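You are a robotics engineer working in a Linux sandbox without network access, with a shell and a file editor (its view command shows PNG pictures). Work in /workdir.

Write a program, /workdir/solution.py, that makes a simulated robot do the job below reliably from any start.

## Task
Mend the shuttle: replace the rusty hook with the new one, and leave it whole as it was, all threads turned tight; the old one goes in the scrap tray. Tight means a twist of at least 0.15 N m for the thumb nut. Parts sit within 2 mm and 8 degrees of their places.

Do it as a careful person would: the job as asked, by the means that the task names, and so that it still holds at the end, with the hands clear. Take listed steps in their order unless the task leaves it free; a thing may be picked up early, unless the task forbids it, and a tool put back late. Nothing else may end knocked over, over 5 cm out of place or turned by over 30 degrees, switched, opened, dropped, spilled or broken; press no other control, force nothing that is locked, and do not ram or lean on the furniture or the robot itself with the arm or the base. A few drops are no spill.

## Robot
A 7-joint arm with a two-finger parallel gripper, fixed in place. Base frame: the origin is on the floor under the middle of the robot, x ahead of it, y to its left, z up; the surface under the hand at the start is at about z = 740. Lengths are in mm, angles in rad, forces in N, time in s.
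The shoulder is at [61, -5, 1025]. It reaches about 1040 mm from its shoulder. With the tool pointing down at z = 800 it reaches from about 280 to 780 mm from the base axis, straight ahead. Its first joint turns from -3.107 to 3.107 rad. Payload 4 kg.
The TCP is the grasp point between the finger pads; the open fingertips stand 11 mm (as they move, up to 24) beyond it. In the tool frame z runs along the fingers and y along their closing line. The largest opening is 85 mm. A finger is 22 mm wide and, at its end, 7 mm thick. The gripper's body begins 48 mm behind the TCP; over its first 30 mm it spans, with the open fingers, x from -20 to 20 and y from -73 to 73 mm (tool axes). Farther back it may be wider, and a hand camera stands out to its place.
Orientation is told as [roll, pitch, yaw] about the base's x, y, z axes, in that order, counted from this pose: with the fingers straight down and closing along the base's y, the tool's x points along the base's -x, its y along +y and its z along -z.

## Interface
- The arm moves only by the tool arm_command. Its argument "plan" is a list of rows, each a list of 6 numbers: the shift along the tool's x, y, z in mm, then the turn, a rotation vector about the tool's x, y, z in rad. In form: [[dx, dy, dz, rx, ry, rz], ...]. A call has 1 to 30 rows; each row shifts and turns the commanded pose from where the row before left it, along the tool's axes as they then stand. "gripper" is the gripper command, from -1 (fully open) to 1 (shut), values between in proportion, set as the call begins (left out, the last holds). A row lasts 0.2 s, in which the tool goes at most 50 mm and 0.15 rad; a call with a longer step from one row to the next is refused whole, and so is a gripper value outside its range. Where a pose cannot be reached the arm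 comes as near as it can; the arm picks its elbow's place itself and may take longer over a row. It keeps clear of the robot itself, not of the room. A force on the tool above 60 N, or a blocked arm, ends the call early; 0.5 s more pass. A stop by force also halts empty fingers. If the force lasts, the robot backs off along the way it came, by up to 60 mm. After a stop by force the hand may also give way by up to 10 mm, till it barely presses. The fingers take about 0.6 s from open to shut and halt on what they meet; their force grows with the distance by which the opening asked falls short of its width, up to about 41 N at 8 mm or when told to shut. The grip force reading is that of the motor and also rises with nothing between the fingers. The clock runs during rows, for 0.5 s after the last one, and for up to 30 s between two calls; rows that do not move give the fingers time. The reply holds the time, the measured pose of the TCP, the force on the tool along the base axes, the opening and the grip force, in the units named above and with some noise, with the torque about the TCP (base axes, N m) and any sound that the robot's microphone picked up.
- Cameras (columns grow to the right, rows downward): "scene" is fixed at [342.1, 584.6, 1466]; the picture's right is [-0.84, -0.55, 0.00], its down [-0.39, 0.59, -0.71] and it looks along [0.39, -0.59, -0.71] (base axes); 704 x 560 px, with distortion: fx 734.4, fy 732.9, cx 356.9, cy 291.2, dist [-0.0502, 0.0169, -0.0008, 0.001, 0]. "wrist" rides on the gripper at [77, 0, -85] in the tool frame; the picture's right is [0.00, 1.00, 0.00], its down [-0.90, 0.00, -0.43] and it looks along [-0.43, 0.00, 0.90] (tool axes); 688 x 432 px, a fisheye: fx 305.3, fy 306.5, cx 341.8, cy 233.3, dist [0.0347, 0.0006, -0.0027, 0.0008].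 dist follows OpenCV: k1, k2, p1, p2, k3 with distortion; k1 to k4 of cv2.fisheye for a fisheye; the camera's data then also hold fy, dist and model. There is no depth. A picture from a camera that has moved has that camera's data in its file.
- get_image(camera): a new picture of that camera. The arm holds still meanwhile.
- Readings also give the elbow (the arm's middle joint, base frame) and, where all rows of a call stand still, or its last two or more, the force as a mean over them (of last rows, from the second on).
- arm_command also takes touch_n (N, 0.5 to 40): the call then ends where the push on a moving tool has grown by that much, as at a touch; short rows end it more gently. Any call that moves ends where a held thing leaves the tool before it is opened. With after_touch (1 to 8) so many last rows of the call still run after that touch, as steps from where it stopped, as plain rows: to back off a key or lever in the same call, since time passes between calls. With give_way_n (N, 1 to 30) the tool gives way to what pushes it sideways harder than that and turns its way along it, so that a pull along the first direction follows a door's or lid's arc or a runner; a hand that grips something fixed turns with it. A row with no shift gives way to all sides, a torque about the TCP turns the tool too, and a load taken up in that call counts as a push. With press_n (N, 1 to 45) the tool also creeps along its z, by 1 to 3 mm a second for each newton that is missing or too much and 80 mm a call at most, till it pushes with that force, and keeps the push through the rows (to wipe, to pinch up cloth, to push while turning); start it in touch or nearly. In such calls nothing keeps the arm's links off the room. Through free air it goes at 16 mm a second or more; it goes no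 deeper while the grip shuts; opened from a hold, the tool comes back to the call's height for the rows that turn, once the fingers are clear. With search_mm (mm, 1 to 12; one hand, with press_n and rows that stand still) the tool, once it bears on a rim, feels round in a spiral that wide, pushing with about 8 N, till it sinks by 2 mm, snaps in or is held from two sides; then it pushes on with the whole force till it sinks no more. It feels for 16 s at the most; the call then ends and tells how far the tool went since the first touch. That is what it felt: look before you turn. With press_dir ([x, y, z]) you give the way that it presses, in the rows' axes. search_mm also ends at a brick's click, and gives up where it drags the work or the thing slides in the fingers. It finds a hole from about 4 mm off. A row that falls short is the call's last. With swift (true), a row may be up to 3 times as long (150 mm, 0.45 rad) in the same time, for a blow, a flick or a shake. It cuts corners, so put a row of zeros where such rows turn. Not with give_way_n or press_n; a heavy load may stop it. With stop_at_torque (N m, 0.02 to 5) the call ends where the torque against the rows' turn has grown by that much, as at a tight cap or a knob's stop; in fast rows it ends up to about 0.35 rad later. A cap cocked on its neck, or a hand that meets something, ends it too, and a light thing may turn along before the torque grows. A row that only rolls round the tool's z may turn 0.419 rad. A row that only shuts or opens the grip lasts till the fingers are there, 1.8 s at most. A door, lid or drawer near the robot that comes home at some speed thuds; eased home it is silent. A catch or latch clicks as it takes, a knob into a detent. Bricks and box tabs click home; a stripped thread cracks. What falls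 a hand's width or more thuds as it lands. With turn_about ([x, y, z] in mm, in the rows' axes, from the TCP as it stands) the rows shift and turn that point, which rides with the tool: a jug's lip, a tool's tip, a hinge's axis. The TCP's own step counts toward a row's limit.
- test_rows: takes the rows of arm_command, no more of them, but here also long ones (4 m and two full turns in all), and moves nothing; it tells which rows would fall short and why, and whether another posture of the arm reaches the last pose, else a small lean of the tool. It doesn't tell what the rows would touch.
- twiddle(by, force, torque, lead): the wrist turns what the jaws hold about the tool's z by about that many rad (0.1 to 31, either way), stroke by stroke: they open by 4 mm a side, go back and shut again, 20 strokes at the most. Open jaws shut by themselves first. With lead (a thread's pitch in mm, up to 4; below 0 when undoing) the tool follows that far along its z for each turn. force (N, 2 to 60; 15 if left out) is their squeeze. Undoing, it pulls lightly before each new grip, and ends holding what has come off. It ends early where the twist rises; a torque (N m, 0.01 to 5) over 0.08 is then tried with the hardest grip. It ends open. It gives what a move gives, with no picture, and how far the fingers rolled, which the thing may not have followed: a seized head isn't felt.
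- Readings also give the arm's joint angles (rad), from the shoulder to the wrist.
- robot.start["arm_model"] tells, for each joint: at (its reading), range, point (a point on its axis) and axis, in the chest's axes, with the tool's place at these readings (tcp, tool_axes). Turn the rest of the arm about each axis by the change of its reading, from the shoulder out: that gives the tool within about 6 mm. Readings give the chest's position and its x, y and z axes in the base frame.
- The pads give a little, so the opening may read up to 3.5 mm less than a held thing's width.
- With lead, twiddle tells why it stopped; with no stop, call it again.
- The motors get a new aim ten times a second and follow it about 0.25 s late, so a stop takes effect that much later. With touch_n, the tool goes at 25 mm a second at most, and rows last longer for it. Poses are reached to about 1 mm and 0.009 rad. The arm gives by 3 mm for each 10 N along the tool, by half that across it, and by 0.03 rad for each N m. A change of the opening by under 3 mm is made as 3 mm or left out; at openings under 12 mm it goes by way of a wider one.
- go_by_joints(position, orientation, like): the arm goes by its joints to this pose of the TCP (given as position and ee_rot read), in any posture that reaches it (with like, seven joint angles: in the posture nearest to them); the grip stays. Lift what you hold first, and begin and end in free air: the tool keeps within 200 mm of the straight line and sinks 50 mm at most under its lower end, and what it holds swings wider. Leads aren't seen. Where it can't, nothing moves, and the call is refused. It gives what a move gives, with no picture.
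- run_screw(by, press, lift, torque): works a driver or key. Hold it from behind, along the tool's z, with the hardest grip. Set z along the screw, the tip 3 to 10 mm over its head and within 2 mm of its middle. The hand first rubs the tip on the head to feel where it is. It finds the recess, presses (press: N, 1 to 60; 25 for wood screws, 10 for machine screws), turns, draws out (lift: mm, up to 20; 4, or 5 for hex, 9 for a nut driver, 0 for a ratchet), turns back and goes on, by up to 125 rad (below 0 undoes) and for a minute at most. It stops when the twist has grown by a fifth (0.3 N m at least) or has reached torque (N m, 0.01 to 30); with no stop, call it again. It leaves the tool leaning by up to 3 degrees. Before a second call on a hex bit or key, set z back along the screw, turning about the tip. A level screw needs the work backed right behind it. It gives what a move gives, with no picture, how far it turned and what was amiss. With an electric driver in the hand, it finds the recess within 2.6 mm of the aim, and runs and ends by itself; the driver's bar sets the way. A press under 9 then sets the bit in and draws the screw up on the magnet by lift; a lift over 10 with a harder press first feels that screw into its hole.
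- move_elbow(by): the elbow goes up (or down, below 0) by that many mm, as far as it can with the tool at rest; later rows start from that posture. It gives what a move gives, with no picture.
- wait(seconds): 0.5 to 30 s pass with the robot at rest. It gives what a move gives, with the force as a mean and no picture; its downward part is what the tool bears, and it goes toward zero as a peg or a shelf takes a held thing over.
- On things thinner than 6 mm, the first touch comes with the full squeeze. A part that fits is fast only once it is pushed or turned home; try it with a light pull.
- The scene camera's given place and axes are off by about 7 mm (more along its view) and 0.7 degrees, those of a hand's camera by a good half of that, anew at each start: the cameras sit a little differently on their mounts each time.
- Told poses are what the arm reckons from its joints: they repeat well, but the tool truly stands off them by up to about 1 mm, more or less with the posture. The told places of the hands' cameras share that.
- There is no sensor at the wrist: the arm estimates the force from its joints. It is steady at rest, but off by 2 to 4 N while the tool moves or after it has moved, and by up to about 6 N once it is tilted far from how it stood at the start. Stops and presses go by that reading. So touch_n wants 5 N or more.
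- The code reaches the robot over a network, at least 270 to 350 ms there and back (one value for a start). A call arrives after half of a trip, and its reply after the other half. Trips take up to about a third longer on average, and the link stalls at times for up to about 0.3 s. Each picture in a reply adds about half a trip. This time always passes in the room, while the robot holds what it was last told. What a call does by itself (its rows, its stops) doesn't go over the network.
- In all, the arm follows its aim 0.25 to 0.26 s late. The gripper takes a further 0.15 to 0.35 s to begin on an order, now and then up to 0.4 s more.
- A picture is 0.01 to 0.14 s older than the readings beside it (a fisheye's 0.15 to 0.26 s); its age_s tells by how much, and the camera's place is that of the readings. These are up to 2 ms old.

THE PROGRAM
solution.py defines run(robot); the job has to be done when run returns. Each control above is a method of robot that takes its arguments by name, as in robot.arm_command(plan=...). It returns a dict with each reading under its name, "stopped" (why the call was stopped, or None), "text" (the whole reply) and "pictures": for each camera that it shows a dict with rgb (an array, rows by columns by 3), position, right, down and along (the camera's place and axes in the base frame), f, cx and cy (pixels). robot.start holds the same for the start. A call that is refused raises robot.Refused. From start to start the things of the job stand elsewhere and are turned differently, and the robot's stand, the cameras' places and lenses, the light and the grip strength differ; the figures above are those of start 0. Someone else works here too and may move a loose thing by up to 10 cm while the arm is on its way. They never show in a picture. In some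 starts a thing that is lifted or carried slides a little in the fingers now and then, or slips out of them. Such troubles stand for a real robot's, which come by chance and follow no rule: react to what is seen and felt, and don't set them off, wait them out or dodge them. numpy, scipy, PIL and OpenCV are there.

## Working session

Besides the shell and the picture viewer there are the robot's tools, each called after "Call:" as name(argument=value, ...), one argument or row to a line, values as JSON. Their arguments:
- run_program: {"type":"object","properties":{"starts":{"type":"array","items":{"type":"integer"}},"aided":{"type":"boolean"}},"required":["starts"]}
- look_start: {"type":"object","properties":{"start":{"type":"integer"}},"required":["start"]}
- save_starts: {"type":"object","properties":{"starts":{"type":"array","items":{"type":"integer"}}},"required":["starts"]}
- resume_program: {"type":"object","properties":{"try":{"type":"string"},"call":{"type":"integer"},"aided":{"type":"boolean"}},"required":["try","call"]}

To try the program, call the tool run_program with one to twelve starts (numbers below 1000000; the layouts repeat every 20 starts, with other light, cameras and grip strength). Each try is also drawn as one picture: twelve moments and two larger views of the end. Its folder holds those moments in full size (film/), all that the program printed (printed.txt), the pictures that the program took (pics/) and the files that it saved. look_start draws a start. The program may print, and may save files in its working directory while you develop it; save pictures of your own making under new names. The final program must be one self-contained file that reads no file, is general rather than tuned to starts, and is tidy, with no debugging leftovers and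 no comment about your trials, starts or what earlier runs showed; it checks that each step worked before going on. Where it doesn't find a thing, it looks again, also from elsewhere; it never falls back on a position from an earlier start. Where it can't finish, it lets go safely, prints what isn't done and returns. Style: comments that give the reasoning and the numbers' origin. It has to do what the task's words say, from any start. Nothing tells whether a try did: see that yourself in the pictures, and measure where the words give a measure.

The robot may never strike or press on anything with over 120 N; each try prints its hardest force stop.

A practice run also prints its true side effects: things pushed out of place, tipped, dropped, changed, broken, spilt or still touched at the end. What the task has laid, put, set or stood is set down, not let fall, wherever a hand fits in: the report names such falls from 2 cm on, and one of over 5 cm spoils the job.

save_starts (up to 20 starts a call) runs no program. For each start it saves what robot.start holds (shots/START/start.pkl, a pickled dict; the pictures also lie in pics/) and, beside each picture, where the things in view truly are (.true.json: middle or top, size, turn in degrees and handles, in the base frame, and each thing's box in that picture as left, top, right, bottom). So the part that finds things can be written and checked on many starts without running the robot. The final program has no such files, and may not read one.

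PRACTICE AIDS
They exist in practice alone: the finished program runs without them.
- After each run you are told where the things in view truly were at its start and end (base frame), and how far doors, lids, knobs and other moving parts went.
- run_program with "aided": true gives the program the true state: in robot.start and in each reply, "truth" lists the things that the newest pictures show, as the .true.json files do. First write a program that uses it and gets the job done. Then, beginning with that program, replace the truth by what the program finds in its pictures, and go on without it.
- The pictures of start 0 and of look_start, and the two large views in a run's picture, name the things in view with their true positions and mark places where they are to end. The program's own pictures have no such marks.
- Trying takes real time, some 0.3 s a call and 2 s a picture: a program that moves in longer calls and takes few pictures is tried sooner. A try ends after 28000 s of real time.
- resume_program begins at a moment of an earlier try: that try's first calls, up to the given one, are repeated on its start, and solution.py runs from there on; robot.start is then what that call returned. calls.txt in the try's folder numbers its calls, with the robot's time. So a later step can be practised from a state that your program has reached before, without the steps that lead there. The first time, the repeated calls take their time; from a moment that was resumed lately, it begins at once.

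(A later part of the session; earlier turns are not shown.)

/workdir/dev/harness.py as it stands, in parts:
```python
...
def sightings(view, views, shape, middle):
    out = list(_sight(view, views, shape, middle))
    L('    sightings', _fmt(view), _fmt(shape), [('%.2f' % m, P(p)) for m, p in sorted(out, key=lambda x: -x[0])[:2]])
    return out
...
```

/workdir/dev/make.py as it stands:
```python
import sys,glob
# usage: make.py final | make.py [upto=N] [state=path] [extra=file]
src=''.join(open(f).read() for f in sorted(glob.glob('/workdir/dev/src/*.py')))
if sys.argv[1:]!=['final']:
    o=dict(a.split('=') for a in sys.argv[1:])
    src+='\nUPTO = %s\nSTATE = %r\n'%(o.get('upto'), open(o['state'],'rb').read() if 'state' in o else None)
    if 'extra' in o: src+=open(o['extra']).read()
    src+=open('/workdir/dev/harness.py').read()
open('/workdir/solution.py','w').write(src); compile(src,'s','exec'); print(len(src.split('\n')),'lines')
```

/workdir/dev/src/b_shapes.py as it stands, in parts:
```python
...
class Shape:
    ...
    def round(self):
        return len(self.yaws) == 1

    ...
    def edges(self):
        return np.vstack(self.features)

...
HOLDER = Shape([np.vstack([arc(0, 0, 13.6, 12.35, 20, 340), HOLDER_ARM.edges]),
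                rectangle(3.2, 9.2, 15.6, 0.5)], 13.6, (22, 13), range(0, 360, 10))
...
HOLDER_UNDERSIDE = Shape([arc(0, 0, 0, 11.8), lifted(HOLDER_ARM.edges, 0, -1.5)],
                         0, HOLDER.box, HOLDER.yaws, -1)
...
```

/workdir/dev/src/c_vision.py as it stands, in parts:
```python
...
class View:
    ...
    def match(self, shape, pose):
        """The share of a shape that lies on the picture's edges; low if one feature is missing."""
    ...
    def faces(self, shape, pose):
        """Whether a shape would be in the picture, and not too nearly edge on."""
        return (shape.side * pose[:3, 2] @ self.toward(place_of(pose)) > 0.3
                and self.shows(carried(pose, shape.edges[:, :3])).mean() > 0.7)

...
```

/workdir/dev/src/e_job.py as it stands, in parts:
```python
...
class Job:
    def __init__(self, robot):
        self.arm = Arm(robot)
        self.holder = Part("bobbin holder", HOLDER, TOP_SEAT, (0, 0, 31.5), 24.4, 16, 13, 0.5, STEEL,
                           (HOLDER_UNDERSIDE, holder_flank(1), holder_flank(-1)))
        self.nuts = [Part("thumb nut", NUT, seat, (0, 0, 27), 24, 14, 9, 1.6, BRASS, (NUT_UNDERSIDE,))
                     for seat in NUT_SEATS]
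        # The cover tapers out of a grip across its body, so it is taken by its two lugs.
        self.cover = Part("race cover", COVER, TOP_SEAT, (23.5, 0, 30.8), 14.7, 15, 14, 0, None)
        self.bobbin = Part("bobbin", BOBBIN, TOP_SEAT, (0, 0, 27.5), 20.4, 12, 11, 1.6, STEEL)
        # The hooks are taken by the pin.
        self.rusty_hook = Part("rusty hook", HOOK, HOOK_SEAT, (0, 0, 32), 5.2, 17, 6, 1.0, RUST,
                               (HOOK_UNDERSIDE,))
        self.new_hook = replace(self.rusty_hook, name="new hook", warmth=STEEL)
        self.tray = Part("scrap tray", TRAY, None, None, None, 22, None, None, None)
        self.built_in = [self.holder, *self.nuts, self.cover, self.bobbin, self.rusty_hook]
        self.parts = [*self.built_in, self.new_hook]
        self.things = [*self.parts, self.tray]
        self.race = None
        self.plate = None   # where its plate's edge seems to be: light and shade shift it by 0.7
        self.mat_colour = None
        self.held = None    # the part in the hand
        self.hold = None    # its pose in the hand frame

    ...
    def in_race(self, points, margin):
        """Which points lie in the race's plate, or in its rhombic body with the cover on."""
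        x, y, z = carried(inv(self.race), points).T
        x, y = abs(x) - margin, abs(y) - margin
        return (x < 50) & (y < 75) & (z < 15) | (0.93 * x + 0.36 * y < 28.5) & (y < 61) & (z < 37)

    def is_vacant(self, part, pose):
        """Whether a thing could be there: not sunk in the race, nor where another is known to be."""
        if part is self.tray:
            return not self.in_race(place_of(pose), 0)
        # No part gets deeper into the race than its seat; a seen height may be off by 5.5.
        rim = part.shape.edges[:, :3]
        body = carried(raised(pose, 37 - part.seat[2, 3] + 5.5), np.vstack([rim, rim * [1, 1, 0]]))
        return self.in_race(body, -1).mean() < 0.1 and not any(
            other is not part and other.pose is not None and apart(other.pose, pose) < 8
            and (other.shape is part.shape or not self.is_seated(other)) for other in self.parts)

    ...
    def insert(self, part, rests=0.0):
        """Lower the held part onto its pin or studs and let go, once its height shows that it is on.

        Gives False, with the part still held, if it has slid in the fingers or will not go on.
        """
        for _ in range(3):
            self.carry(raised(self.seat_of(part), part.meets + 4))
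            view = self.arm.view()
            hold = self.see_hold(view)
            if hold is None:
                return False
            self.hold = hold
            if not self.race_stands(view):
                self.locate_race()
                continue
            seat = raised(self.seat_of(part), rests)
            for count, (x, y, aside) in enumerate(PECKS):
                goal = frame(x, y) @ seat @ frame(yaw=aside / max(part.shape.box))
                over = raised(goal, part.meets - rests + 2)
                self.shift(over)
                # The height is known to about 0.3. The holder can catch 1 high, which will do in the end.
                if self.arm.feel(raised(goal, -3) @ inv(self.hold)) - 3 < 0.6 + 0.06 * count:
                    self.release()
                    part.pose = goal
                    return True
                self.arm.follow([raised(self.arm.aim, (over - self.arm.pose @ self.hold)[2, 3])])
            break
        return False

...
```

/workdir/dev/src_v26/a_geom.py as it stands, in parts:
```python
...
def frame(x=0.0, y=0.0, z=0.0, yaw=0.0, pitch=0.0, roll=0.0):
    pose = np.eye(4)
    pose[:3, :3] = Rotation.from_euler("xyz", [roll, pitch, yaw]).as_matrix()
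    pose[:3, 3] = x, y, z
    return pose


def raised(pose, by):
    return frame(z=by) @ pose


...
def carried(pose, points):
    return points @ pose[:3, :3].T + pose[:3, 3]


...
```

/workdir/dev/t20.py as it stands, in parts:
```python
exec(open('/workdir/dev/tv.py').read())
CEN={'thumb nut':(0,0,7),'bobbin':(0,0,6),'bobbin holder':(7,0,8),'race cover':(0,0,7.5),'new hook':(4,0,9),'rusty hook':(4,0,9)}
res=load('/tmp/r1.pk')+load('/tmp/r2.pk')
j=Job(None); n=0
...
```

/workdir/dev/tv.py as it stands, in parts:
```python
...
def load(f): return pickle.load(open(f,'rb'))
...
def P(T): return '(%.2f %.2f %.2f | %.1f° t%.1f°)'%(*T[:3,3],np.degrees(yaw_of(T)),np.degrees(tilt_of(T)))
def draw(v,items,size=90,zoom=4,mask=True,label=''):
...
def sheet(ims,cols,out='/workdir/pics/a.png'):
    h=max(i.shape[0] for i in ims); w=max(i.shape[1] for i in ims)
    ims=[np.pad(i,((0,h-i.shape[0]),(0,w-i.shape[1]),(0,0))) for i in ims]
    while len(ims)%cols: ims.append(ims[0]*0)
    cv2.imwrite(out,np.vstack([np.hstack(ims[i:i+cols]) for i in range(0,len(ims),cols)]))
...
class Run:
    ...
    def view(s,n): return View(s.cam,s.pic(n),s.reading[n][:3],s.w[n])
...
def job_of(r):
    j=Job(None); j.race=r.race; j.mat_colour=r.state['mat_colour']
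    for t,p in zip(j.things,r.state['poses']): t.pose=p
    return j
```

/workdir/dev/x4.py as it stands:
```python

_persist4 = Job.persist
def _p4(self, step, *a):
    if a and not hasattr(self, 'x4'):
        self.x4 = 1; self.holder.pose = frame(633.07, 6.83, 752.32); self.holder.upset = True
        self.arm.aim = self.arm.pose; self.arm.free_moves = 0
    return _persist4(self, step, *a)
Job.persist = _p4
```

```bash
cd /workdir; cat > dev/t21.py <<'E'
exec(open('/workdir/dev/tv.py').read())
CEN={'thumb nut':(0,0,7),'bobbin':(0,0,6),'bobbin holder':(7,0,8),'race cover':(0,0,7.5),'new hook':(4,0,9),'rusty hook':(4,0,9)}
res=load('/tmp/r1.pk')+load('/tmp/r2.pk')
j=Job(None); T=[];F=[]
def share(part,p,slack):
    rim=part.shape.edges[:,:3]; return j.in_race(carried(raised(p,37-part.seat[2,3]+slack),np.vstack([rim,rim*[1,1,0]])),-1).mean()
for c in res:
    j.race=c['race']; part=next(p for p in j.parts if p.name==c['name'])
    ts=[np.array(v[0]) for k,v in c['truth'].items() if k.replace('shuttle ','').rstrip('2')==c['name']]
    for m,p,k,q,col in c['out']:
        if m<0.33 or col<2: continue
        e=min([norm(carried(p,np.array(CEN[c['name']]))-t) for t in ts],default=-1)
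        s=[share(part,p,x) for x in (5.5,4,3)]
        if max(s)>0: (T if e<7 else F).append((s,c['R'][-2:],c['call'],c['name'],'%.2f'%m,P(inv(j.race)@p)))
print('true');[print(np.array(t[0]),*t[1:]) for t in sorted(T,reverse=True)[:12]]
print('false');[print(np.array(t[0]),*t[1:]) for t in sorted(F)[:22]]
E
python3 dev/t21.py; grep -E "sightings.*668.01" runs/034_start75/log.txt | cut -c1-200
```

```text
true
[0.03 0.03 0.03] 56 268 bobbin holder 0.41 (-46.32 85.67 -2.09 | 5.3° t17.1°)
[0.02 0.05 0.05] 56 339 bobbin holder 0.42 (-41.25 84.26 2.57 | -3.0° t17.1°)
[0.02 0.02 0.02] 56 339 bobbin holder 0.48 (-47.45 85.91 -1.40 | -4.3° t11.0°)
[0.   0.01 0.04] 57 97 thumb nut 0.63 (-41.00 79.41 5.06 | 67.4° t44.5°)
[0.   0.01 0.04] 57 97 thumb nut 0.60 (-40.88 79.55 4.99 | 84.8° t44.1°)
[0.   0.01 0.04] 57 97 thumb nut 0.60 (-40.87 79.56 4.99 | 84.7° t44.0°)
false
[0.   0.   0.07] 76 316 new hook 0.42 (-0.18 1.12 29.80 | 33.3° t177.0°)
[0.   0.01 0.02] 59 85 bobbin holder 0.33 (-34.20 16.37 19.30 | -92.2° t85.3°)
[0.   0.09 0.12] 75 122 bobbin holder 0.36 (-1.29 51.07 44.95 | -117.9° t147.6°)
[0.01 0.17 0.26] 76 316 new hook 0.36 (0.42 1.20 28.80 | 34.7° t174.1°)
[0.05 0.06 0.08] 75 59 bobbin holder 0.37 (-1.32 -42.94 41.21 | 120.4° t109.2°)
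[0.12 0.13 0.16] 58 220 thumb nut 0.36 (-52.76 -36.98 18.94 | -179.8° t106.3°)
[0.13 0.21 0.24] 56 339 bobbin holder 0.33 (-35.70 15.33 13.78 | 88.5° t91.0°)
[0.15 0.17 0.19] 75 38 bobbin holder 0.44 (19.17 -15.81 26.30 | -141.1° t72.8°)
[0.21 0.24 0.25] 75 137 bobbin holder 0.35 (51.56 -21.15 7.84 | 96.4° t77.6°)
[0.25 0.28 0.3 ] 77 174 bobbin holder 0.42 (15.52 -45.47 23.92 | 51.8° t87.8°)
[0.26 0.34 0.36] 58 1077 bobbin holder 0.34 (-44.81 -62.60 10.89 | 91.5° t121.6°)
[0.28 0.3  0.32] 58 1062 bobbin holder 0.35 (15.56 -44.16 23.55 | 56.9° t87.8°)
[0.29 0.31 0.34] 77 174 bobbin holder 0.41 (14.74 -44.82 23.03 | 57.3° t88.1°)
[0.32 0.34 0.35] 77 38 bobbin holder 0.35 (-49.62 -16.54 2.51 | -92.4° t92.1°)
[0.33 0.35 0.37] 75 137 bobbin holder 0.34 (18.32 -35.04 24.48 | 69.7° t98.0°)
[0.35 0.38 0.4 ] 56 316 bobbin holder 0.36 (-35.43 9.25 2.43 | 91.6° t88.9°)
[0.36 0.39 0.42] 75 137 bobbin holder 0.36 (13.98 -45.57 22.07 | 55.3° t89.2°)
[0.45 0.48 0.51] 77 72 bobbin holder 0.42 (9.05 50.79 21.15 | -40.4° t80.5°)
[0.46 0.46 0.46] 57 541 thumb nut 0.34 (-45.77 -53.40 -13.37 | -134.9° t70.7°)
[0.5 0.5 0.5] 57 541 thumb nut 0.49 (-0.26 0.07 29.42 | 51.2° t6.1°)
[0.5 0.5 0.5] 58 100 thumb nut 0.59 (-0.49 0.51 29.79 | 101.8° t3.9°)
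[0.5 0.5 0.5] 58 220 thumb nut 0.55 (-0.94 -1.27 30.20 | -0.0° t4.9°)
    sightings view38 HOLDER_UNDERSIDE [('0.48', '(668.01 -52.70 786.71 -143.7° t69.9)'), ('0.31', '(701.56 -79.17 756.69 -135.3° t80.3)')]
```

```bash
cd /workdir; cp runs/027_start75/state00.pk runs/034_start75/state00.pk; cat > dev/t22.py <<'E'
exec(open('/workdir/dev/tv.py').read())
r=Run('034_start75'); r.state=load(r.R+'/state00.pk'); j=job_of(r); vs=[r.view(n) for n in r.calls[:7]]
print([P(v.hand) for v in vs])
for m,p in sightings(vs[0],vs,HOLDER_UNDERSIDE,np.r_[633.07,6.83,j.mat+15]):
    rim=HOLDER.edges[:,:3]
    print('%.2f'%m,P(inv(j.race)@p),[round(j.in_race(carried(raised(p,5+s),np.vstack([rim,rim*[1,1,0]])),-1).mean(),3) for s in (5.5,4,3)],[round(v.match(HOLDER_UNDERSIDE,p),2) for v in vs if v.faces(HOLDER_UNDERSIDE,p)])
    if m>0.4: sheet([draw(v,[(HOLDER_UNDERSIDE,p)],size=110,zoom=3.2,label=str(v.faces(HOLDER_UNDERSIDE,p))) for v in vs],4)
E
python3 dev/t22.py
```

```text
['(598.30 7.30 852.40 | -0.2° t0.8°)', '(557.50 151.80 852.90 | 0.2° t0.9°)', '(677.60 79.40 851.90 | 0.3° t0.4°)', '(677.40 -64.90 852.50 | -0.1° t0.0°)', '(557.80 -137.80 852.60 | -0.1° t0.6°)', '(505.80 11.80 852.80 | -85.9° t0.7°)', '(505.10 2.60 852.00 | 85.7° t0.7°)']
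0.13 (-2.48 -10.54 17.23 | -91.2° t144.3°) [np.float64(0.941), np.float64(0.959), np.float64(0.971)] [np.float64(0.0), np.float64(0.05), np.float64(0.11), np.float64(0.38), np.float64(0.22)]
0.33 (1.21 50.55 44.79 | -55.6° t146.7°) [np.float64(0.0), np.float64(0.088), np.float64(0.124)] [np.float64(0.43), np.float64(0.27), np.float64(0.3), np.float64(0.4), np.float64(0.54), np.float64(0.24)]
0.23 (1.19 49.61 37.15 | -54.4° t145.7°) [np.float64(0.212), np.float64(0.218), np.float64(0.229)] [np.float64(0.44), np.float64(0.32), np.float64(0.39), np.float64(0.24), np.float64(0.13), np.float64(0.17), np.float64(0.07)]
0.22 (0.20 0.41 39.10 | 5.7° t151.9°) [np.float64(0.247), np.float64(0.318), np.float64(0.335)] [np.float64(0.49), np.float64(0.11), np.float64(0.35), np.float64(0.25), np.float64(0.25), np.float64(0.02)]
```

View /workdir/pics/a.png

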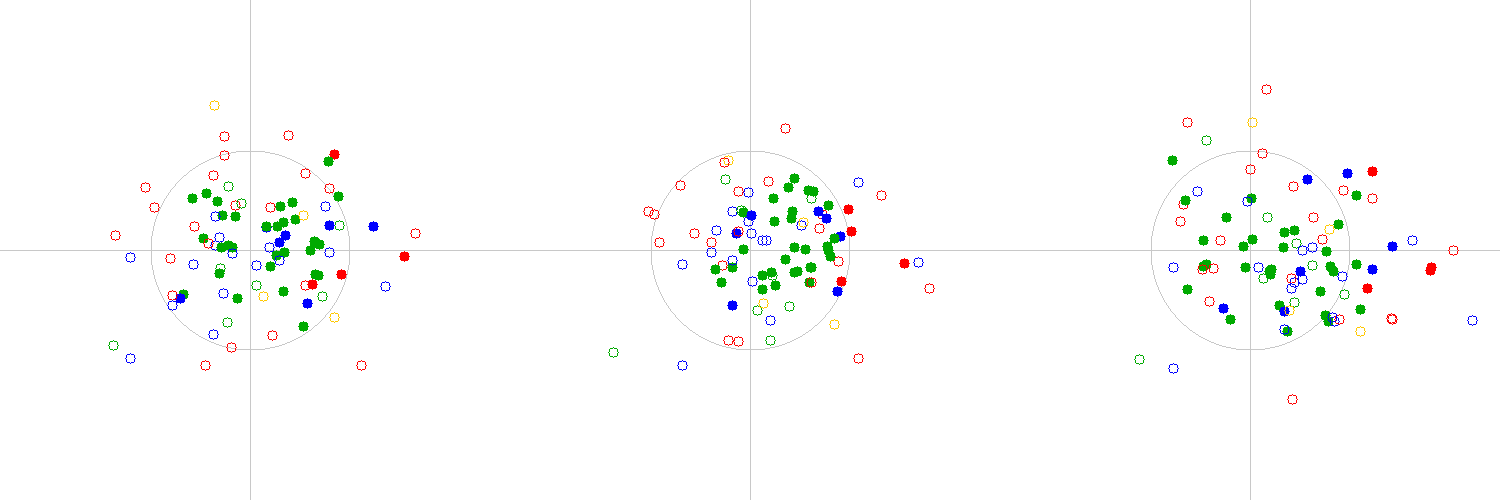

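```bash
cd /workdir; cat > dev/t22.py <<'E'
exec(open('/workdir/dev/tv.py').read())
j=Job(None); j.race=frame(); rim=HOLDER.edges[:,:3]; out=[]
for pitch in np.radians(range(-69,70,10)):
    roll=np.arccos(np.cos(np.radians(69.9))/np.cos(pitch))
    for s in (1,-1):
        p=frame(10.09,-8.53,34.39,np.radians(-143.7),pitch,s*roll)
        out.append(round(float(j.in_race(carried(raised(p,10.5),np.vstack([rim,rim*[1,1,0]])),-1).mean()),2))
print(out)
E
python3 dev/t22.py; sed -i 's/self.in_race(body, -1).mean() < 0.1 and/self.in_race(body, -1).mean() < 0.05 and/' dev/src/e_job.py; sed -i 's/633.07, 6.83, 752.32/698.10, 175.17, 752.72/' dev/x4.py; python3 dev/make.py upto=1 state=runs/027_start77/state00.pk extra=dev/x4.py
```

```text
[0.08, 0.08, 0.08, 0.08, 0.08, 0.08, 0.08, 0.08, 0.08, 0.08, 0.09, 0.09, 0.09, 0.09, 0.09, 0.09, 0.09, 0.09, 0.12, 0.12, 0.15, 0.15, 0.18, 0.18, 0.2, 0.2, 0.21, 0.21]
1407 lines
```

Call:
resume_program(
  try="027_start77",
  call=68,
)

```text
start 77: the program ran to its end; ended at 380 s after 66 calls; force stops 0; side effects: none; picture: runs/035_start77/film.png
truly, at the start (base frame, mm): new hook middle [604.0, -95.0, 770.0], turned -90.0 degrees; race cover middle [608.0, 55.0, 792.0], turned -90.0 degrees; bobbin holder middle [615.0, 55.0, 793.0], turned -90.0 degrees; thumb nut middle [608.0, 105.0, 797.0], turned -90.0 degrees; thumb nut middle [608.0, 5.0, 797.0], turned -90.0 degrees; rusty hook middle [612.0, 55.0, 788.0], turned -90.0 degrees; scrap top [610.0, 280.0, 757.0], turned -90.0 degrees
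truly, at the end (base frame, mm): new hook middle [604.0, -95.0, 770.0], turned -90.0 degrees; shuttle bobbin middle [608.0, 55.0, 791.0], turned -90.0 degrees; race cover middle [608.0, 55.0, 792.0], turned -90.0 degrees; bobbin holder middle [610.0, 176.0, 761.0], turned -90.0 degrees; thumb nut middle [608.0, 105.0, 797.0], turned -90.0 degrees; thumb nut middle [608.0, 5.0, 797.0], turned -90.0 degrees; rusty hook middle [612.0, 55.0, 788.0], turned -90.0 degrees; scrap top [610.0, 280.0, 757.0], turned -90.0 degrees; scrap tray middle [610.0, 280.0, 764.0], turned -90.0 degrees; shuttle race middle [608.0, 55.0, 776.0], turned -90.0 degrees; shuttle repair board middle [670.0, 55.0, 750.0], turned -90.0 degrees; shuttle leaflet middle [934.0, 46.0, 873.0], turned -91.0 degrees
Trying again: the bobbin holder slipped from the fingers.
The shuttle is mended.
```

```bash
cd /workdir; grep -E "look_round|stand_up|> find|< find|Trouble|grasp|lay_aside|FLANK.*\('0\.[4-9]" runs/035_start77/log.txt | cut -c1-200
```

```text
   > look_round(bobbin holder, (698.10 175.17 752.72 0.0°))
    sightings view30 FLANK [('0.46', '(688.37 176.93 764.70 52.8° t92.6)'), ('0.23', '(604.98 142.67 753.54 -14.1° t93.5)')]
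    sightings view32 FLANK [('0.45', '(688.41 176.98 764.76 53.1° t92.9)'), ('0.14', '(692.29 172.21 749.97 96.2° t93.6)')]
    sightings view34 FLANK [('0.42', '(688.08 177.00 764.84 54.8° t94.1)'), ('0.17', '(629.93 111.46 772.43 -71.2° t91.5)')]
    sightings view38 FLANK [('0.46', '(688.81 176.90 764.95 53.7° t90.0)'), ('0.26', '(646.64 116.28 755.09 -172.7° t90.8)')]
   < look_round(bobbin holder, (698.10 175.17 752.72 0.0°)) = True pose (688.81 176.90 764.95 53.7° t90.0) in race (80.70 121.74 12.23 53.7° t90.0)
   > stand_up(bobbin holder, [])
    > lay_aside()
     ! lay_aside() Trouble('the bobbin holder slipped from the fingers')
    ! stand_up(bobbin holder, []) Trouble('the bobbin holder slipped from the fingers')
   ! pick(bobbin holder) Trouble('the bobbin holder slipped from the fingers')
  ! take_off(bobbin holder) Trouble('the bobbin holder slipped from the fingers')
   > look_round(bobbin holder, (551.82 -154.98 752.72 -0.1°))
   < look_round(bobbin holder, (551.82 -154.98 752.72 -0.1°)) = True pose (533.88 -125.27 752.65 48.3° t1.0) in race (-74.22 -180.43 -0.07 48.3° t1.0)
   > grasp(bobbin holder, view74)
   < grasp(bobbin holder, view74) = True 
  > lay_aside()
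  < lay_aside() = None 
```

```bash
cd /workdir; python3 - <<'E'
def sub(f,a,b):
    s=open(f).read(); assert s.count(a)==1,(f,a,s.count(a)); open(f,'w').write(s.replace(a,b))
J='dev/src/e_job.py'
sub(J,"# No part gets deeper into the race than its seat; a seen height may be off by 5.5.","# The race counts as solid up to 37, but a part may be as low as its seat, and seem 5.5 lower.")
sub(J,"# The height is known to about 0.3. The holder can catch 1 high, which will do in the end.","# The height is known to about 0.3. Later pecks may end 1 high, as 2 are allowed.")
E
python3 dev/make.py final; cp solution.py dev/final_v27.py; rm -rf dev/src_v27; cp -r dev/src dev/src_v27; diff dev/final_v26.py solution.py; awk 'length>110' solution.py; python3 -m pyflakes solution.py 2>&1 | head; grep -n -E "open\(|pickle|truth|import " solution.py
```

```text
1291 lines
130a131
>     lying: np.ndarray = None    # for a thing that lies on its side: its own frame in this one
142,146c143,159
<         leans = [np.eye(4)] if toward is None else [
<             frame(yaw=way, pitch=tilt) for tilt in np.radians(range(0, 181, 15))
<             for way in np.linspace(0, 2 * np.pi, int(24 * np.sin(tilt)) + 1, endpoint=False)]
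<         return [lean @ frame(yaw=yaw) for lean in leans for yaw in np.radians(self.yaws)
<                 if toward is None or self.side * lean[:3, 2] @ toward > 0.55]
---
>         turns = [frame(yaw=yaw) for yaw in np.radians(self.yaws)]
>         if toward is None or self.lying is not None:
>             return turns
>         leans = [frame(yaw=way, pitch=tilt) for tilt in np.radians(range(0, 181, 15))
>                  for way in np.linspace(0, 2 * np.pi, int(24 * np.sin(tilt)) + 1, endpoint=False)]
>         return [lean @ turn for lean in leans if self.side * lean[:3, 2] @ toward > 0.55 for turn in turns]
> 
> 
> def holder_flank(side):
>     """The holder on its side, where its ends mirror the ground and only flank and arm stand out."""
>     # The arm rests on the ground, 25 degrees below level; the top is then 115 round from it.
>     lying = frame(-6.8, 0, 12.35, roll=side * np.radians(65)) @ frame(pitch=np.pi / 2)
>     own = np.vstack([arc(0, 0, z, 12.35, 115 * side - 65, 115 * side + 65) for z in (0, 13.6)]
>                     + [line((13.5, 2.1 * side), (26, 2.1 * side), z, 1) for z in (10.4, 13.6)])
>     edges = np.vstack([np.c_[carried(lying, own[:, :3]), own[:, 3:] @ lying[:3, :3].T],
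>                        mirrored(line((-6, 12.4), (6, 12.4), 13.5))])
>     return Shape([edges], 20, (8, 25), range(0, 360, 10), lying=lying)
387c400,404
<             yield sum(other.match(shape, pose) for other in facing) / (len(facing) + 0.7), pose
---
>             match = sum(other.match(shape, pose) for other in facing) / (len(facing) + 0.7)
>             if shape.lying is None:
>                 yield match, pose
>             elif tilt_of(pose) < 0.12:      # that shape holds only on level ground
>                 yield match, pose @ shape.lying
546c563
<     underside: Shape = None
---
>     fallen: tuple = ()      # its shapes when it is upside down or on its side
586,587c603,604
<                            HOLDER_UNDERSIDE)
<         self.nuts = [Part("thumb nut", NUT, seat, (0, 0, 27), 24, 14, 9, 1.6, BRASS, NUT_UNDERSIDE)
---
>                            (HOLDER_UNDERSIDE, holder_flank(1), holder_flank(-1)))
>         self.nuts = [Part("thumb nut", NUT, seat, (0, 0, 27), 24, 14, 9, 1.6, BRASS, (NUT_UNDERSIDE,))
594c611
<                                HOOK_UNDERSIDE)
---
>                                (HOOK_UNDERSIDE,))
725,728c742,748
<         """Whether a part could be there: not sunk in the race, nor where another one is known to be."""
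<         # In the race they sit one above the other, the lowest with its foot 11 under the cover's top.
<         sunk = self.in_race(place_of(raised(pose, 13.5)), -3)
<         return not sunk and not any(
---
>         """Whether a thing could be there: not sunk in the race, nor where another is known to be."""
>         if part is self.tray:
>             return not self.in_race(place_of(pose), 0)
>         # The race counts as solid up to 37, but a part may be as low as its seat, and seem 5.5 lower.
>         rim = part.shape.edges[:, :3]
>         body = carried(raised(pose, 37 - part.seat[2, 3] + 5.5), np.vstack([rim, rim * [1, 1, 0]]))
>         return self.in_race(body, -1).mean() < 0.05 and not any(
730,731c750
<             and (other.shape is part.shape or not self.is_seated(other))
<             for other in self.parts if part in self.parts)
---
>             and (other.shape is part.shape or not self.is_seated(other)) for other in self.parts)
779c798
<             for shape in filter(None, (part.shape, part.underside)):
---
>             for shape in (part.shape, *part.fallen):
1080c1099
<             if (self.blocked(carried(spot, ground), 6, part).any() or abs(yaw_of(hand)) > 2.3
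---
>             if (self.blocked(carried(spot, ground), 6, part).any() or abs(yaw_of(hand)) > 1.7
1095c1114
<         """A part's seat; bobbin and holder go where the hook's pin really stands."""
---
>         """A part's seat; bobbin and holder go where the parts that they go over really stand."""
1097,1098c1116,1119
<         if part in (self.bobbin, self.holder) and apart(seat, self.new_hook.pose) < 2:
<             seat[:2, 3] = self.new_hook.pose[:2, 3]
---
>         under = {self.bobbin: [self.new_hook], self.holder: [self.new_hook, self.bobbin]}.get(part, [])
>         places = [other.pose[:2, 3] for other in under if apart(seat, other.pose) < 2]
>         if places:
>             seat[:2, 3] = np.mean(places, axis=0)
1121c1142
<                 # The height is known to about 0.3; the holder's arm, off its notch, stands 1 high.
---
>                 # The height is known to about 0.3. Later pecks may end 1 high, as 2 are allowed.
python3.13: No module named pyflakes
6:from contextlib import suppress
7:from dataclasses import dataclass, replace
8:from itertools import cycle, product
10:import cv2
11:import numpy as np
12:from numpy.linalg import inv, norm
13:from scipy.spatial.transform import Rotation
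```

```bash
cd /workdir && cmp solution.py dev/final_v27.py && wc -l solution.py && python3 -c "import ast;ast.parse(open('solution.py').read())"
```

```text
1290 solution.py
```

Call:
run_program(
  starts=[112,113,114,115,116,117,118,119,120,121,122,123],
)

```text
start 112: the program ran to its end; ended at 957 s after 420 calls; force stops 0; side effects: none; picture: runs/036_start112/film.png
truly, at the start (base frame, mm): new hook middle [604.0, -95.0, 770.0], turned -90.0 degrees; race cover middle [608.0, 55.0, 792.0], turned -90.0 degrees; bobbin holder middle [615.0, 55.0, 793.0], turned -90.0 degrees; thumb nut middle [608.0, 105.0, 797.0], turned -90.0 degrees; thumb nut middle [608.0, 5.0, 797.0], turned -90.0 degrees; rusty hook middle [612.0, 55.0, 788.0], turned -90.0 degrees; scrap top [610.0, 280.0, 757.0], turned -90.0 degrees; shuttle race middle [608.0, 55.0, 776.0], turned -90.0 degrees; shuttle repair board middle [670.0, 55.0, 750.0], turned -90.0 degrees
truly, at the end (base frame, mm): new hook middle [613.0, 56.0, 788.0], turned -90.0 degrees; race cover middle [609.0, 55.0, 792.0], turned -90.0 degrees; bobbin holder middle [616.0, 56.0, 793.0], turned -90.0 degrees; thumb nut middle [608.0, 105.0, 797.0], turned 173.0 degrees; thumb nut middle [608.0, 5.0, 797.0], turned -175.0 degrees; rusty hook middle [603.0, 275.0, 766.0], turned -90.0 degrees; scrap top [610.0, 280.0, 757.0], turned -90.0 degrees; scrap tray middle [610.0, 280.0, 764.0], turned -90.0 degrees; shuttle race middle [608.0, 55.0, 776.0], turned -90.0 degrees; shuttle repair board middle [670.0, 55.0, 750.0], turned -90.0 degrees
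The shuttle is mended.

start 113: the program ran to its end; ended at 1143 s after 453 calls; force stops 0; side effects: none; picture: runs/036_start113/film.png
truly, at the start (base frame, mm): new hook middle [704.0, -95.0, 770.0], turned -90.0 degrees; race cover middle [708.0, 55.0, 792.0], turned -90.0 degrees; bobbin holder middle [715.0, 55.0, 793.0], turned -90.0 degrees; thumb nut middle [708.0, 105.0, 797.0], turned -90.0 degrees; thumb nut middle [708.0, 5.0, 797.0], turned -90.0 degrees; rusty hook middle [712.0, 55.0, 788.0], turned -90.0 degrees; scrap top [710.0, 280.0, 757.0], turned -90.0 degrees
truly, at the end (base frame, mm): new hook middle [712.0, 55.0, 788.0], turned -90.0 degrees; race cover middle [708.0, 55.0, 792.0], turned -90.0 degrees; bobbin holder middle [715.0, 54.0, 793.0], turned -90.0 degrees; thumb nut middle [708.0, 105.0, 797.0], turned 177.0 degrees; thumb nut middle [708.0, 5.0, 797.0], turned 180.0 degrees; rusty hook middle [703.0, 275.0, 766.0], turned -89.0 degrees; scrap top [710.0, 280.0, 757.0], turned -90.0 degrees; scrap tray middle [710.0, 280.0, 764.0], turned -90.0 degrees; shuttle race middle [708.0, 55.0, 776.0], turned -90.0 degrees; shuttle repair board middle [770.0, 55.0, 750.0], turned -90.0 degrees
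Trying again: the new hook has slid in the fingers or will not go on.
The shuttle is mended.

start 114: the program ran to its end; ended at 941 s after 418 calls; force stops 0; side effects: none; picture: runs/036_start114/film.png
truly, at the start (base frame, mm): new hook middle [554.0, -95.0, 770.0], turned -90.0 degrees; race cover middle [558.0, 55.0, 792.0], turned -90.0 degrees; bobbin holder middle [565.0, 55.0, 793.0], turned -90.0 degrees; thumb nut middle [558.0, 105.0, 797.0], turned -90.0 degrees; thumb nut middle [558.0, 5.0, 797.0], turned -90.0 degrees; rusty hook middle [562.0, 55.0, 788.0], turned -90.0 degrees; scrap top [560.0, 280.0, 757.0], turned -90.0 degrees; shuttle race middle [558.0, 55.0, 776.0], turned -90.0 degrees; shuttle repair board middle [620.0, 55.0, 750.0], turned -90.0 degrees; scrap tray middle [560.0, 280.0, 764.0], turned -90.0 degrees; shuttle leaflet middle [889.0, 38.0, 873.0], turned -92.0 degrees
truly, at the end (base frame, mm): new hook middle [561.0, 54.0, 788.0], turned -89.0 degrees; race cover middle [557.0, 55.0, 792.0], turned -90.0 degrees; bobbin holder middle [563.0, 55.0, 793.0], turned -88.0 degrees; thumb nut middle [556.0, 105.0, 797.0], turned 178.0 degrees; thumb nut middle [556.0, 5.0, 797.0], turned 177.0 degrees; rusty hook middle [553.0, 275.0, 766.0], turned -90.0 degrees; scrap top [560.0, 280.0, 757.0], turned -90.0 degrees; scrap tray middle [560.0, 280.0, 764.0], turned -90.0 degrees; shuttle race middle [556.0, 55.0, 776.0], turned -90.0 degrees; shuttle repair board middle [620.0, 55.0, 750.0], turned -90.0 degrees
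The shuttle is mended.

start 115: the program ran to its end; ended at 989 s after 415 calls; force stops 0; side effects: none; picture: runs/036_start115/film.png
truly, at the start (base frame, mm): new hook middle [654.0, -195.0, 770.0], turned -90.0 degrees; race cover middle [658.0, -45.0, 792.0], turned -90.0 degrees; bobbin holder middle [665.0, -45.0, 793.0], turned -90.0 degrees; thumb nut middle [658.0, 5.0, 797.0], turned -90.0 degrees; thumb nut middle [658.0, -95.0, 797.0], turned -90.0 degrees; rusty hook middle [662.0, -45.0, 788.0], turned -90.0 degrees; scrap top [660.0, 180.0, 757.0], turned -90.0 degrees; shuttle race middle [658.0, -45.0, 776.0], turned -90.0 degrees; shuttle repair board middle [720.0, -45.0, 750.0], turned -90.0 degrees; scrap tray middle [660.0, 180.0, 764.0], turned -90.0 degrees
truly, at the end (base frame, mm): new hook middle [663.0, -45.0, 788.0], turned -90.0 degrees; race cover middle [659.0, -45.0, 792.0], turned -90.0 degrees; bobbin holder middle [666.0, -45.0, 793.0], turned -89.0 degrees; thumb nut middle [658.0, 5.0, 797.0], turned 178.0 degrees; thumb nut middle [658.0, -95.0, 797.0], turned 179.0 degrees; rusty hook middle [654.0, 176.0, 766.0], turned -90.0 degrees; scrap top [660.0, 180.0, 757.0], turned -90.0 degrees; scrap tray middle [660.0, 180.0, 764.0], turned -90.0 degrees; shuttle race middle [658.0, -45.0, 776.0], turned -90.0 degrees; shuttle repair board middle [720.0, -45.0, 750.0], turned -90.0 degrees
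The shuttle is mended.

start 116: the program ran to its end; ended at 1215 s after 506 calls; force stops 0; side effects: none; picture: runs/036_start116/film.png
truly, at the start (base frame, mm): new hook middle [604.0, -145.0, 770.0], turned -90.0 degrees; race cover middle [608.0, 5.0, 792.0], turned -90.0 degrees; bobbin holder middle [615.0, 5.0, 793.0], turned -90.0 degrees; thumb nut middle [608.0, 55.0, 797.0], turned -90.0 degrees; thumb nut middle [608.0, -45.0, 797.0], turned -90.0 degrees; rusty hook middle [612.0, 5.0, 788.0], turned -90.0 degrees; scrap top [610.0, 230.0, 757.0], turned -90.0 degrees; scrap tray middle [610.0, 230.0, 764.0], turned -90.0 degrees; shuttle race middle [608.0, 5.0, 776.0], turned -90.0 degrees; shuttle repair board middle [670.0, 5.0, 750.0], turned -90.0 degrees
truly, at the end (base frame, mm): new hook middle [610.0, 5.0, 788.0], turned -91.0 degrees; race cover middle [607.0, 5.0, 792.0], turned -90.0 degrees; bobbin holder middle [613.0, 4.0, 793.0], turned -90.0 degrees; thumb nut middle [607.0, 54.0, 797.0], turned 179.0 degrees; thumb nut middle [607.0, -46.0, 797.0], turned -172.0 degrees; rusty hook middle [603.0, 225.0, 766.0], turned -90.0 degrees; scrap top [610.0, 230.0, 757.0], turned -90.0 degrees; scrap tray middle [610.0, 230.0, 764.0], turned -90.0 degrees; shuttle race middle [607.0, 4.0, 776.0], turned -90.0 degrees; shuttle repair board middle [670.0, 5.0, 750.0], turned -90.0 degrees
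Trying again: the rusty hook slipped from the fingers.
The shuttle is mended.

start 117: the program ran to its end; ended at 942 s after 416 calls; force stops 0; side effects: none; picture: runs/036_start117/film.png
truly, at the start (base frame, mm): new hook middle [604.0, -95.0, 770.0], turned -90.0 degrees; race cover middle [608.0, 55.0, 792.0], turned -90.0 degrees; bobbin holder middle [615.0, 55.0, 793.0], turned -90.0 degrees; thumb nut middle [608.0, 105.0, 797.0], turned -90.0 degrees; thumb nut middle [608.0, 5.0, 797.0], turned -90.0 degrees; rusty hook middle [612.0, 55.0, 788.0], turned -90.0 degrees; scrap top [610.0, 280.0, 757.0], turned -90.0 degrees; shuttle race middle [608.0, 55.0, 776.0], turned -90.0 degrees; scrap tray middle [610.0, 280.0, 764.0], turned -90.0 degrees; shuttle repair board middle [670.0, 55.0, 750.0], turned -90.0 degrees
truly, at the end (base frame, mm): new hook middle [612.0, 55.0, 788.0], turned -90.0 degrees; race cover middle [608.0, 55.0, 792.0], turned -90.0 degrees; bobbin holder middle [616.0, 55.0, 793.0], turned -89.0 degrees; thumb nut middle [608.0, 105.0, 797.0], turned 178.0 degrees; thumb nut middle [608.0, 5.0, 797.0], turned -179.0 degrees; rusty hook middle [604.0, 274.0, 766.0], turned -90.0 degrees; scrap top [610.0, 280.0, 757.0], turned -90.0 degrees; scrap tray middle [610.0, 280.0, 764.0], turned -90.0 degrees; shuttle race middle [608.0, 55.0, 776.0], turned -90.0 degrees; shuttle repair board middle [670.0, 55.0, 750.0], turned -90.0 degrees
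The shuttle is mended.

start 118: the program ran to its end; ended at 966 s after 414 calls; force stops 0; side effects: none; picture: runs/036_start118/film.png
truly, at the start (base frame, mm): new hook middle [604.0, -145.0, 770.0], turned -90.0 degrees; race cover middle [608.0, 5.0, 792.0], turned -90.0 degrees; bobbin holder middle [615.0, 5.0, 793.0], turned -90.0 degrees; thumb nut middle [608.0, 55.0, 797.0], turned -90.0 degrees; thumb nut middle [608.0, -45.0, 797.0], turned -90.0 degrees; rusty hook middle [612.0, 5.0, 788.0], turned -90.0 degrees; scrap top [610.0, 230.0, 757.0], turned -90.0 degrees
truly, at the end (base frame, mm): new hook middle [612.0, 5.0, 788.0], turned -90.0 degrees; race cover middle [608.0, 6.0, 792.0], turned -90.0 degrees; bobbin holder middle [615.0, 6.0, 793.0], turned -88.0 degrees; thumb nut middle [608.0, 55.0, 797.0], turned 179.0 degrees; thumb nut middle [608.0, -45.0, 797.0], turned -180.0 degrees; rusty hook middle [604.0, 226.0, 766.0], turned -90.0 degrees; scrap top [610.0, 230.0, 757.0], turned -90.0 degrees; scrap tray middle [610.0, 230.0, 764.0], turned -90.0 degrees; shuttle race middle [608.0, 5.0, 776.0], turned -90.0 degrees; shuttle repair board middle [670.0, 5.0, 750.0], turned -90.0 degrees
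The shuttle is mended.

start 119: the program ran to its end; ended at 974 s after 417 calls; force stops 0; side effects: none; picture: runs/036_start119/film.png
truly, at the start (base frame, mm): new hook middle [604.0, -145.0, 770.0], turned -90.0 degrees; race cover middle [608.0, 5.0, 792.0], turned -90.0 degrees; bobbin holder middle [615.0, 5.0, 793.0], turned -90.0 degrees; thumb nut middle [608.0, 55.0, 797.0], turned -90.0 degrees; thumb nut middle [608.0, -45.0, 797.0], turned -90.0 degrees; rusty hook middle [612.0, 5.0, 788.0], turned -90.0 degrees; scrap top [610.0, 230.0, 757.0], turned -90.0 degrees; scrap tray middle [610.0, 230.0, 764.0], turned -90.0 degrees
truly, at the end (base frame, mm): new hook middle [612.0, 5.0, 788.0], turned -90.0 degrees; race cover middle [608.0, 5.0, 792.0], turned -90.0 degrees; bobbin holder middle [615.0, 5.0, 793.0], turned -89.0 degrees; thumb nut middle [608.0, 55.0, 797.0], turned 176.0 degrees; thumb nut middle [608.0, -45.0, 797.0], turned 179.0 degrees; rusty hook middle [604.0, 225.0, 766.0], turned -90.0 degrees; scrap top [610.0, 230.0, 757.0], turned -90.0 degrees; scrap tray middle [610.0, 230.0, 764.0], turned -90.0 degrees; shuttle race middle [608.0, 5.0, 776.0], turned -90.0 degrees; shuttle repair board middle [670.0, 5.0, 750.0], turned -90.0 degrees
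The shuttle is mended.

start 120: the program ran to its end; ended at 1107 s after 470 calls; force stops 0; side effects: none; picture: runs/036_start120/film.png
truly, at the start (base frame, mm): new hook middle [704.0, -95.0, 770.0], turned -90.0 degrees; race cover middle [708.0, 55.0, 792.0], turned -90.0 degrees; bobbin holder middle [715.0, 55.0, 793.0], turned -90.0 degrees; thumb nut middle [708.0, 105.0, 797.0], turned -90.0 degrees; thumb nut middle [708.0, 5.0, 797.0], turned -90.0 degrees; rusty hook middle [712.0, 55.0, 788.0], turned -90.0 degrees; scrap top [710.0, 280.0, 757.0], turned -90.0 degrees
truly, at the end (base frame, mm): new hook middle [713.0, 55.0, 788.0], turned -89.0 degrees; race cover middle [708.0, 55.0, 792.0], turned -90.0 degrees; bobbin holder middle [716.0, 55.0, 793.0], turned -89.0 degrees; thumb nut middle [708.0, 105.0, 797.0], turned 75.0 degrees; thumb nut middle [708.0, 5.0, 797.0], turned -166.0 degrees; rusty hook middle [704.0, 275.0, 766.0], turned -90.0 degrees; scrap top [711.0, 280.0, 757.0], turned -90.0 degrees; scrap tray middle [711.0, 280.0, 764.0], turned -90.0 degrees; shuttle race middle [708.0, 55.0, 776.0], turned -90.0 degrees; shuttle repair board middle [770.0, 55.0, 750.0], turned -90.0 degrees
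The shuttle is mended.

start 121: the program ran to its end; ended at 999 s after 441 calls; force stops 0; side effects: none; picture: runs/036_start121/film.png
truly, at the start (base frame, mm): new hook middle [604.0, -195.0, 770.0], turned -90.0 degrees; race cover middle [608.0, -45.0, 792.0], turned -90.0 degrees; bobbin holder middle [615.0, -45.0, 793.0], turned -90.0 degrees; thumb nut middle [608.0, 5.0, 797.0], turned -90.0 degrees; thumb nut middle [608.0, -95.0, 797.0], turned -90.0 degrees; rusty hook middle [612.0, -45.0, 788.0], turned -90.0 degrees; scrap top [610.0, 180.0, 757.0], turned -90.0 degrees; shuttle race middle [608.0, -45.0, 776.0], turned -90.0 degrees; shuttle repair board middle [670.0, -45.0, 750.0], turned -90.0 degrees; scrap tray middle [610.0, 180.0, 764.0], turned -90.0 degrees
truly, at the end (base frame, mm): new hook middle [612.0, -45.0, 788.0], turned -89.0 degrees; race cover middle [608.0, -45.0, 792.0], turned -90.0 degrees; bobbin holder middle [615.0, -45.0, 793.0], turned -89.0 degrees; thumb nut middle [608.0, 5.0, 797.0], turned -175.0 degrees; thumb nut middle [608.0, -95.0, 797.0], turned -176.0 degrees; rusty hook middle [602.0, 176.0, 766.0], turned -89.0 degrees; scrap top [610.0, 180.0, 757.0], turned -90.0 degrees; scrap tray middle [610.0, 180.0, 764.0], turned -90.0 degrees; shuttle race middle [608.0, -45.0, 776.0], turned -90.0 degrees; shuttle repair board middle [670.0, -45.0, 750.0], turned -90.0 degrees
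Trying again: the new hook has slid in the fingers or will not go on.
The shuttle is mended.

start 122: the program ran to its end; ended at 981 s after 415 calls; force stops 0; side effects: none; picture: runs/036_start122/film.png
truly, at the start (base frame, mm): new hook middle [654.0, 5.0, 770.0], turned -90.0 degrees; race cover middle [658.0, 155.0, 792.0], turned -90.0 degrees; bobbin holder middle [665.0, 155.0, 793.0], turned -90.0 degrees; thumb nut middle [658.0, 205.0, 797.0], turned -90.0 degrees; thumb nut middle [658.0, 105.0, 797.0], turned -90.0 degrees; rusty hook middle [662.0, 155.0, 788.0], turned -90.0 degrees; scrap top [660.0, 380.0, 757.0], turned -90.0 degrees; shuttle race middle [658.0, 155.0, 776.0], turned -90.0 degrees; shuttle repair board middle [720.0, 155.0, 750.0], turned -90.0 degrees
truly, at the end (base frame, mm): new hook middle [662.0, 155.0, 788.0], turned -90.0 degrees; race cover middle [659.0, 155.0, 792.0], turned -90.0 degrees; bobbin holder middle [665.0, 155.0, 793.0], turned -91.0 degrees; thumb nut middle [658.0, 205.0, 797.0], turned 175.0 degrees; thumb nut middle [658.0, 105.0, 797.0], turned -178.0 degrees; rusty hook middle [654.0, 374.0, 766.0], turned -89.0 degrees; scrap top [660.0, 380.0, 757.0], turned -90.0 degrees; scrap tray middle [660.0, 380.0, 764.0], turned -90.0 degrees; shuttle race middle [658.0, 155.0, 776.0], turned -90.0 degrees; shuttle repair board middle [720.0, 155.0, 750.0], turned -90.0 degrees
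The shuttle is mended.

start 123: the program ran to its end; ended at 1314 s after 537 calls; force stops 0; side effects: none; picture: runs/036_start123/film.png
truly, at the start (base frame, mm): new hook middle [654.0, -95.0, 770.0], turned -90.0 degrees; race cover middle [658.0, 55.0, 792.0], turned -90.0 degrees; bobbin holder middle [665.0, 55.0, 793.0], turned -90.0 degrees; thumb nut middle [658.0, 105.0, 797.0], turned -90.0 degrees; thumb nut middle [658.0, 5.0, 797.0], turned -90.0 degrees; rusty hook middle [662.0, 55.0, 788.0], turned -90.0 degrees; scrap top [660.0, 280.0, 757.0], turned -90.0 degrees; scrap tray middle [660.0, 280.0, 764.0], turned -90.0 degrees
truly, at the end (base frame, mm): new hook middle [662.0, 54.0, 788.0], turned -90.0 degrees; race cover middle [658.0, 54.0, 792.0], turned -90.0 degrees; bobbin holder middle [665.0, 54.0, 793.0], turned -90.0 degrees; thumb nut middle [657.0, 104.0, 797.0], turned 176.0 degrees; thumb nut middle [657.0, 4.0, 797.0], turned -177.0 degrees; rusty hook middle [652.0, 275.0, 766.0], turned -88.0 degrees; scrap top [660.0, 280.0, 757.0], turned -90.0 degrees; scrap tray middle [660.0, 280.0, 764.0], turned -90.0 degrees; shuttle race middle [657.0, 54.0, 776.0], turned -90.0 degrees; shuttle repair board middle [720.0, 55.0, 750.0], turned -90.0 degrees
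Trying again: the race cover slipped from the fingers.
Trying again: the bobbin holder has slid in the fingers or will not go on.
Trying again: the bobbin holder has slid in the fingers or will not go on.
The shuttle is mended.
```

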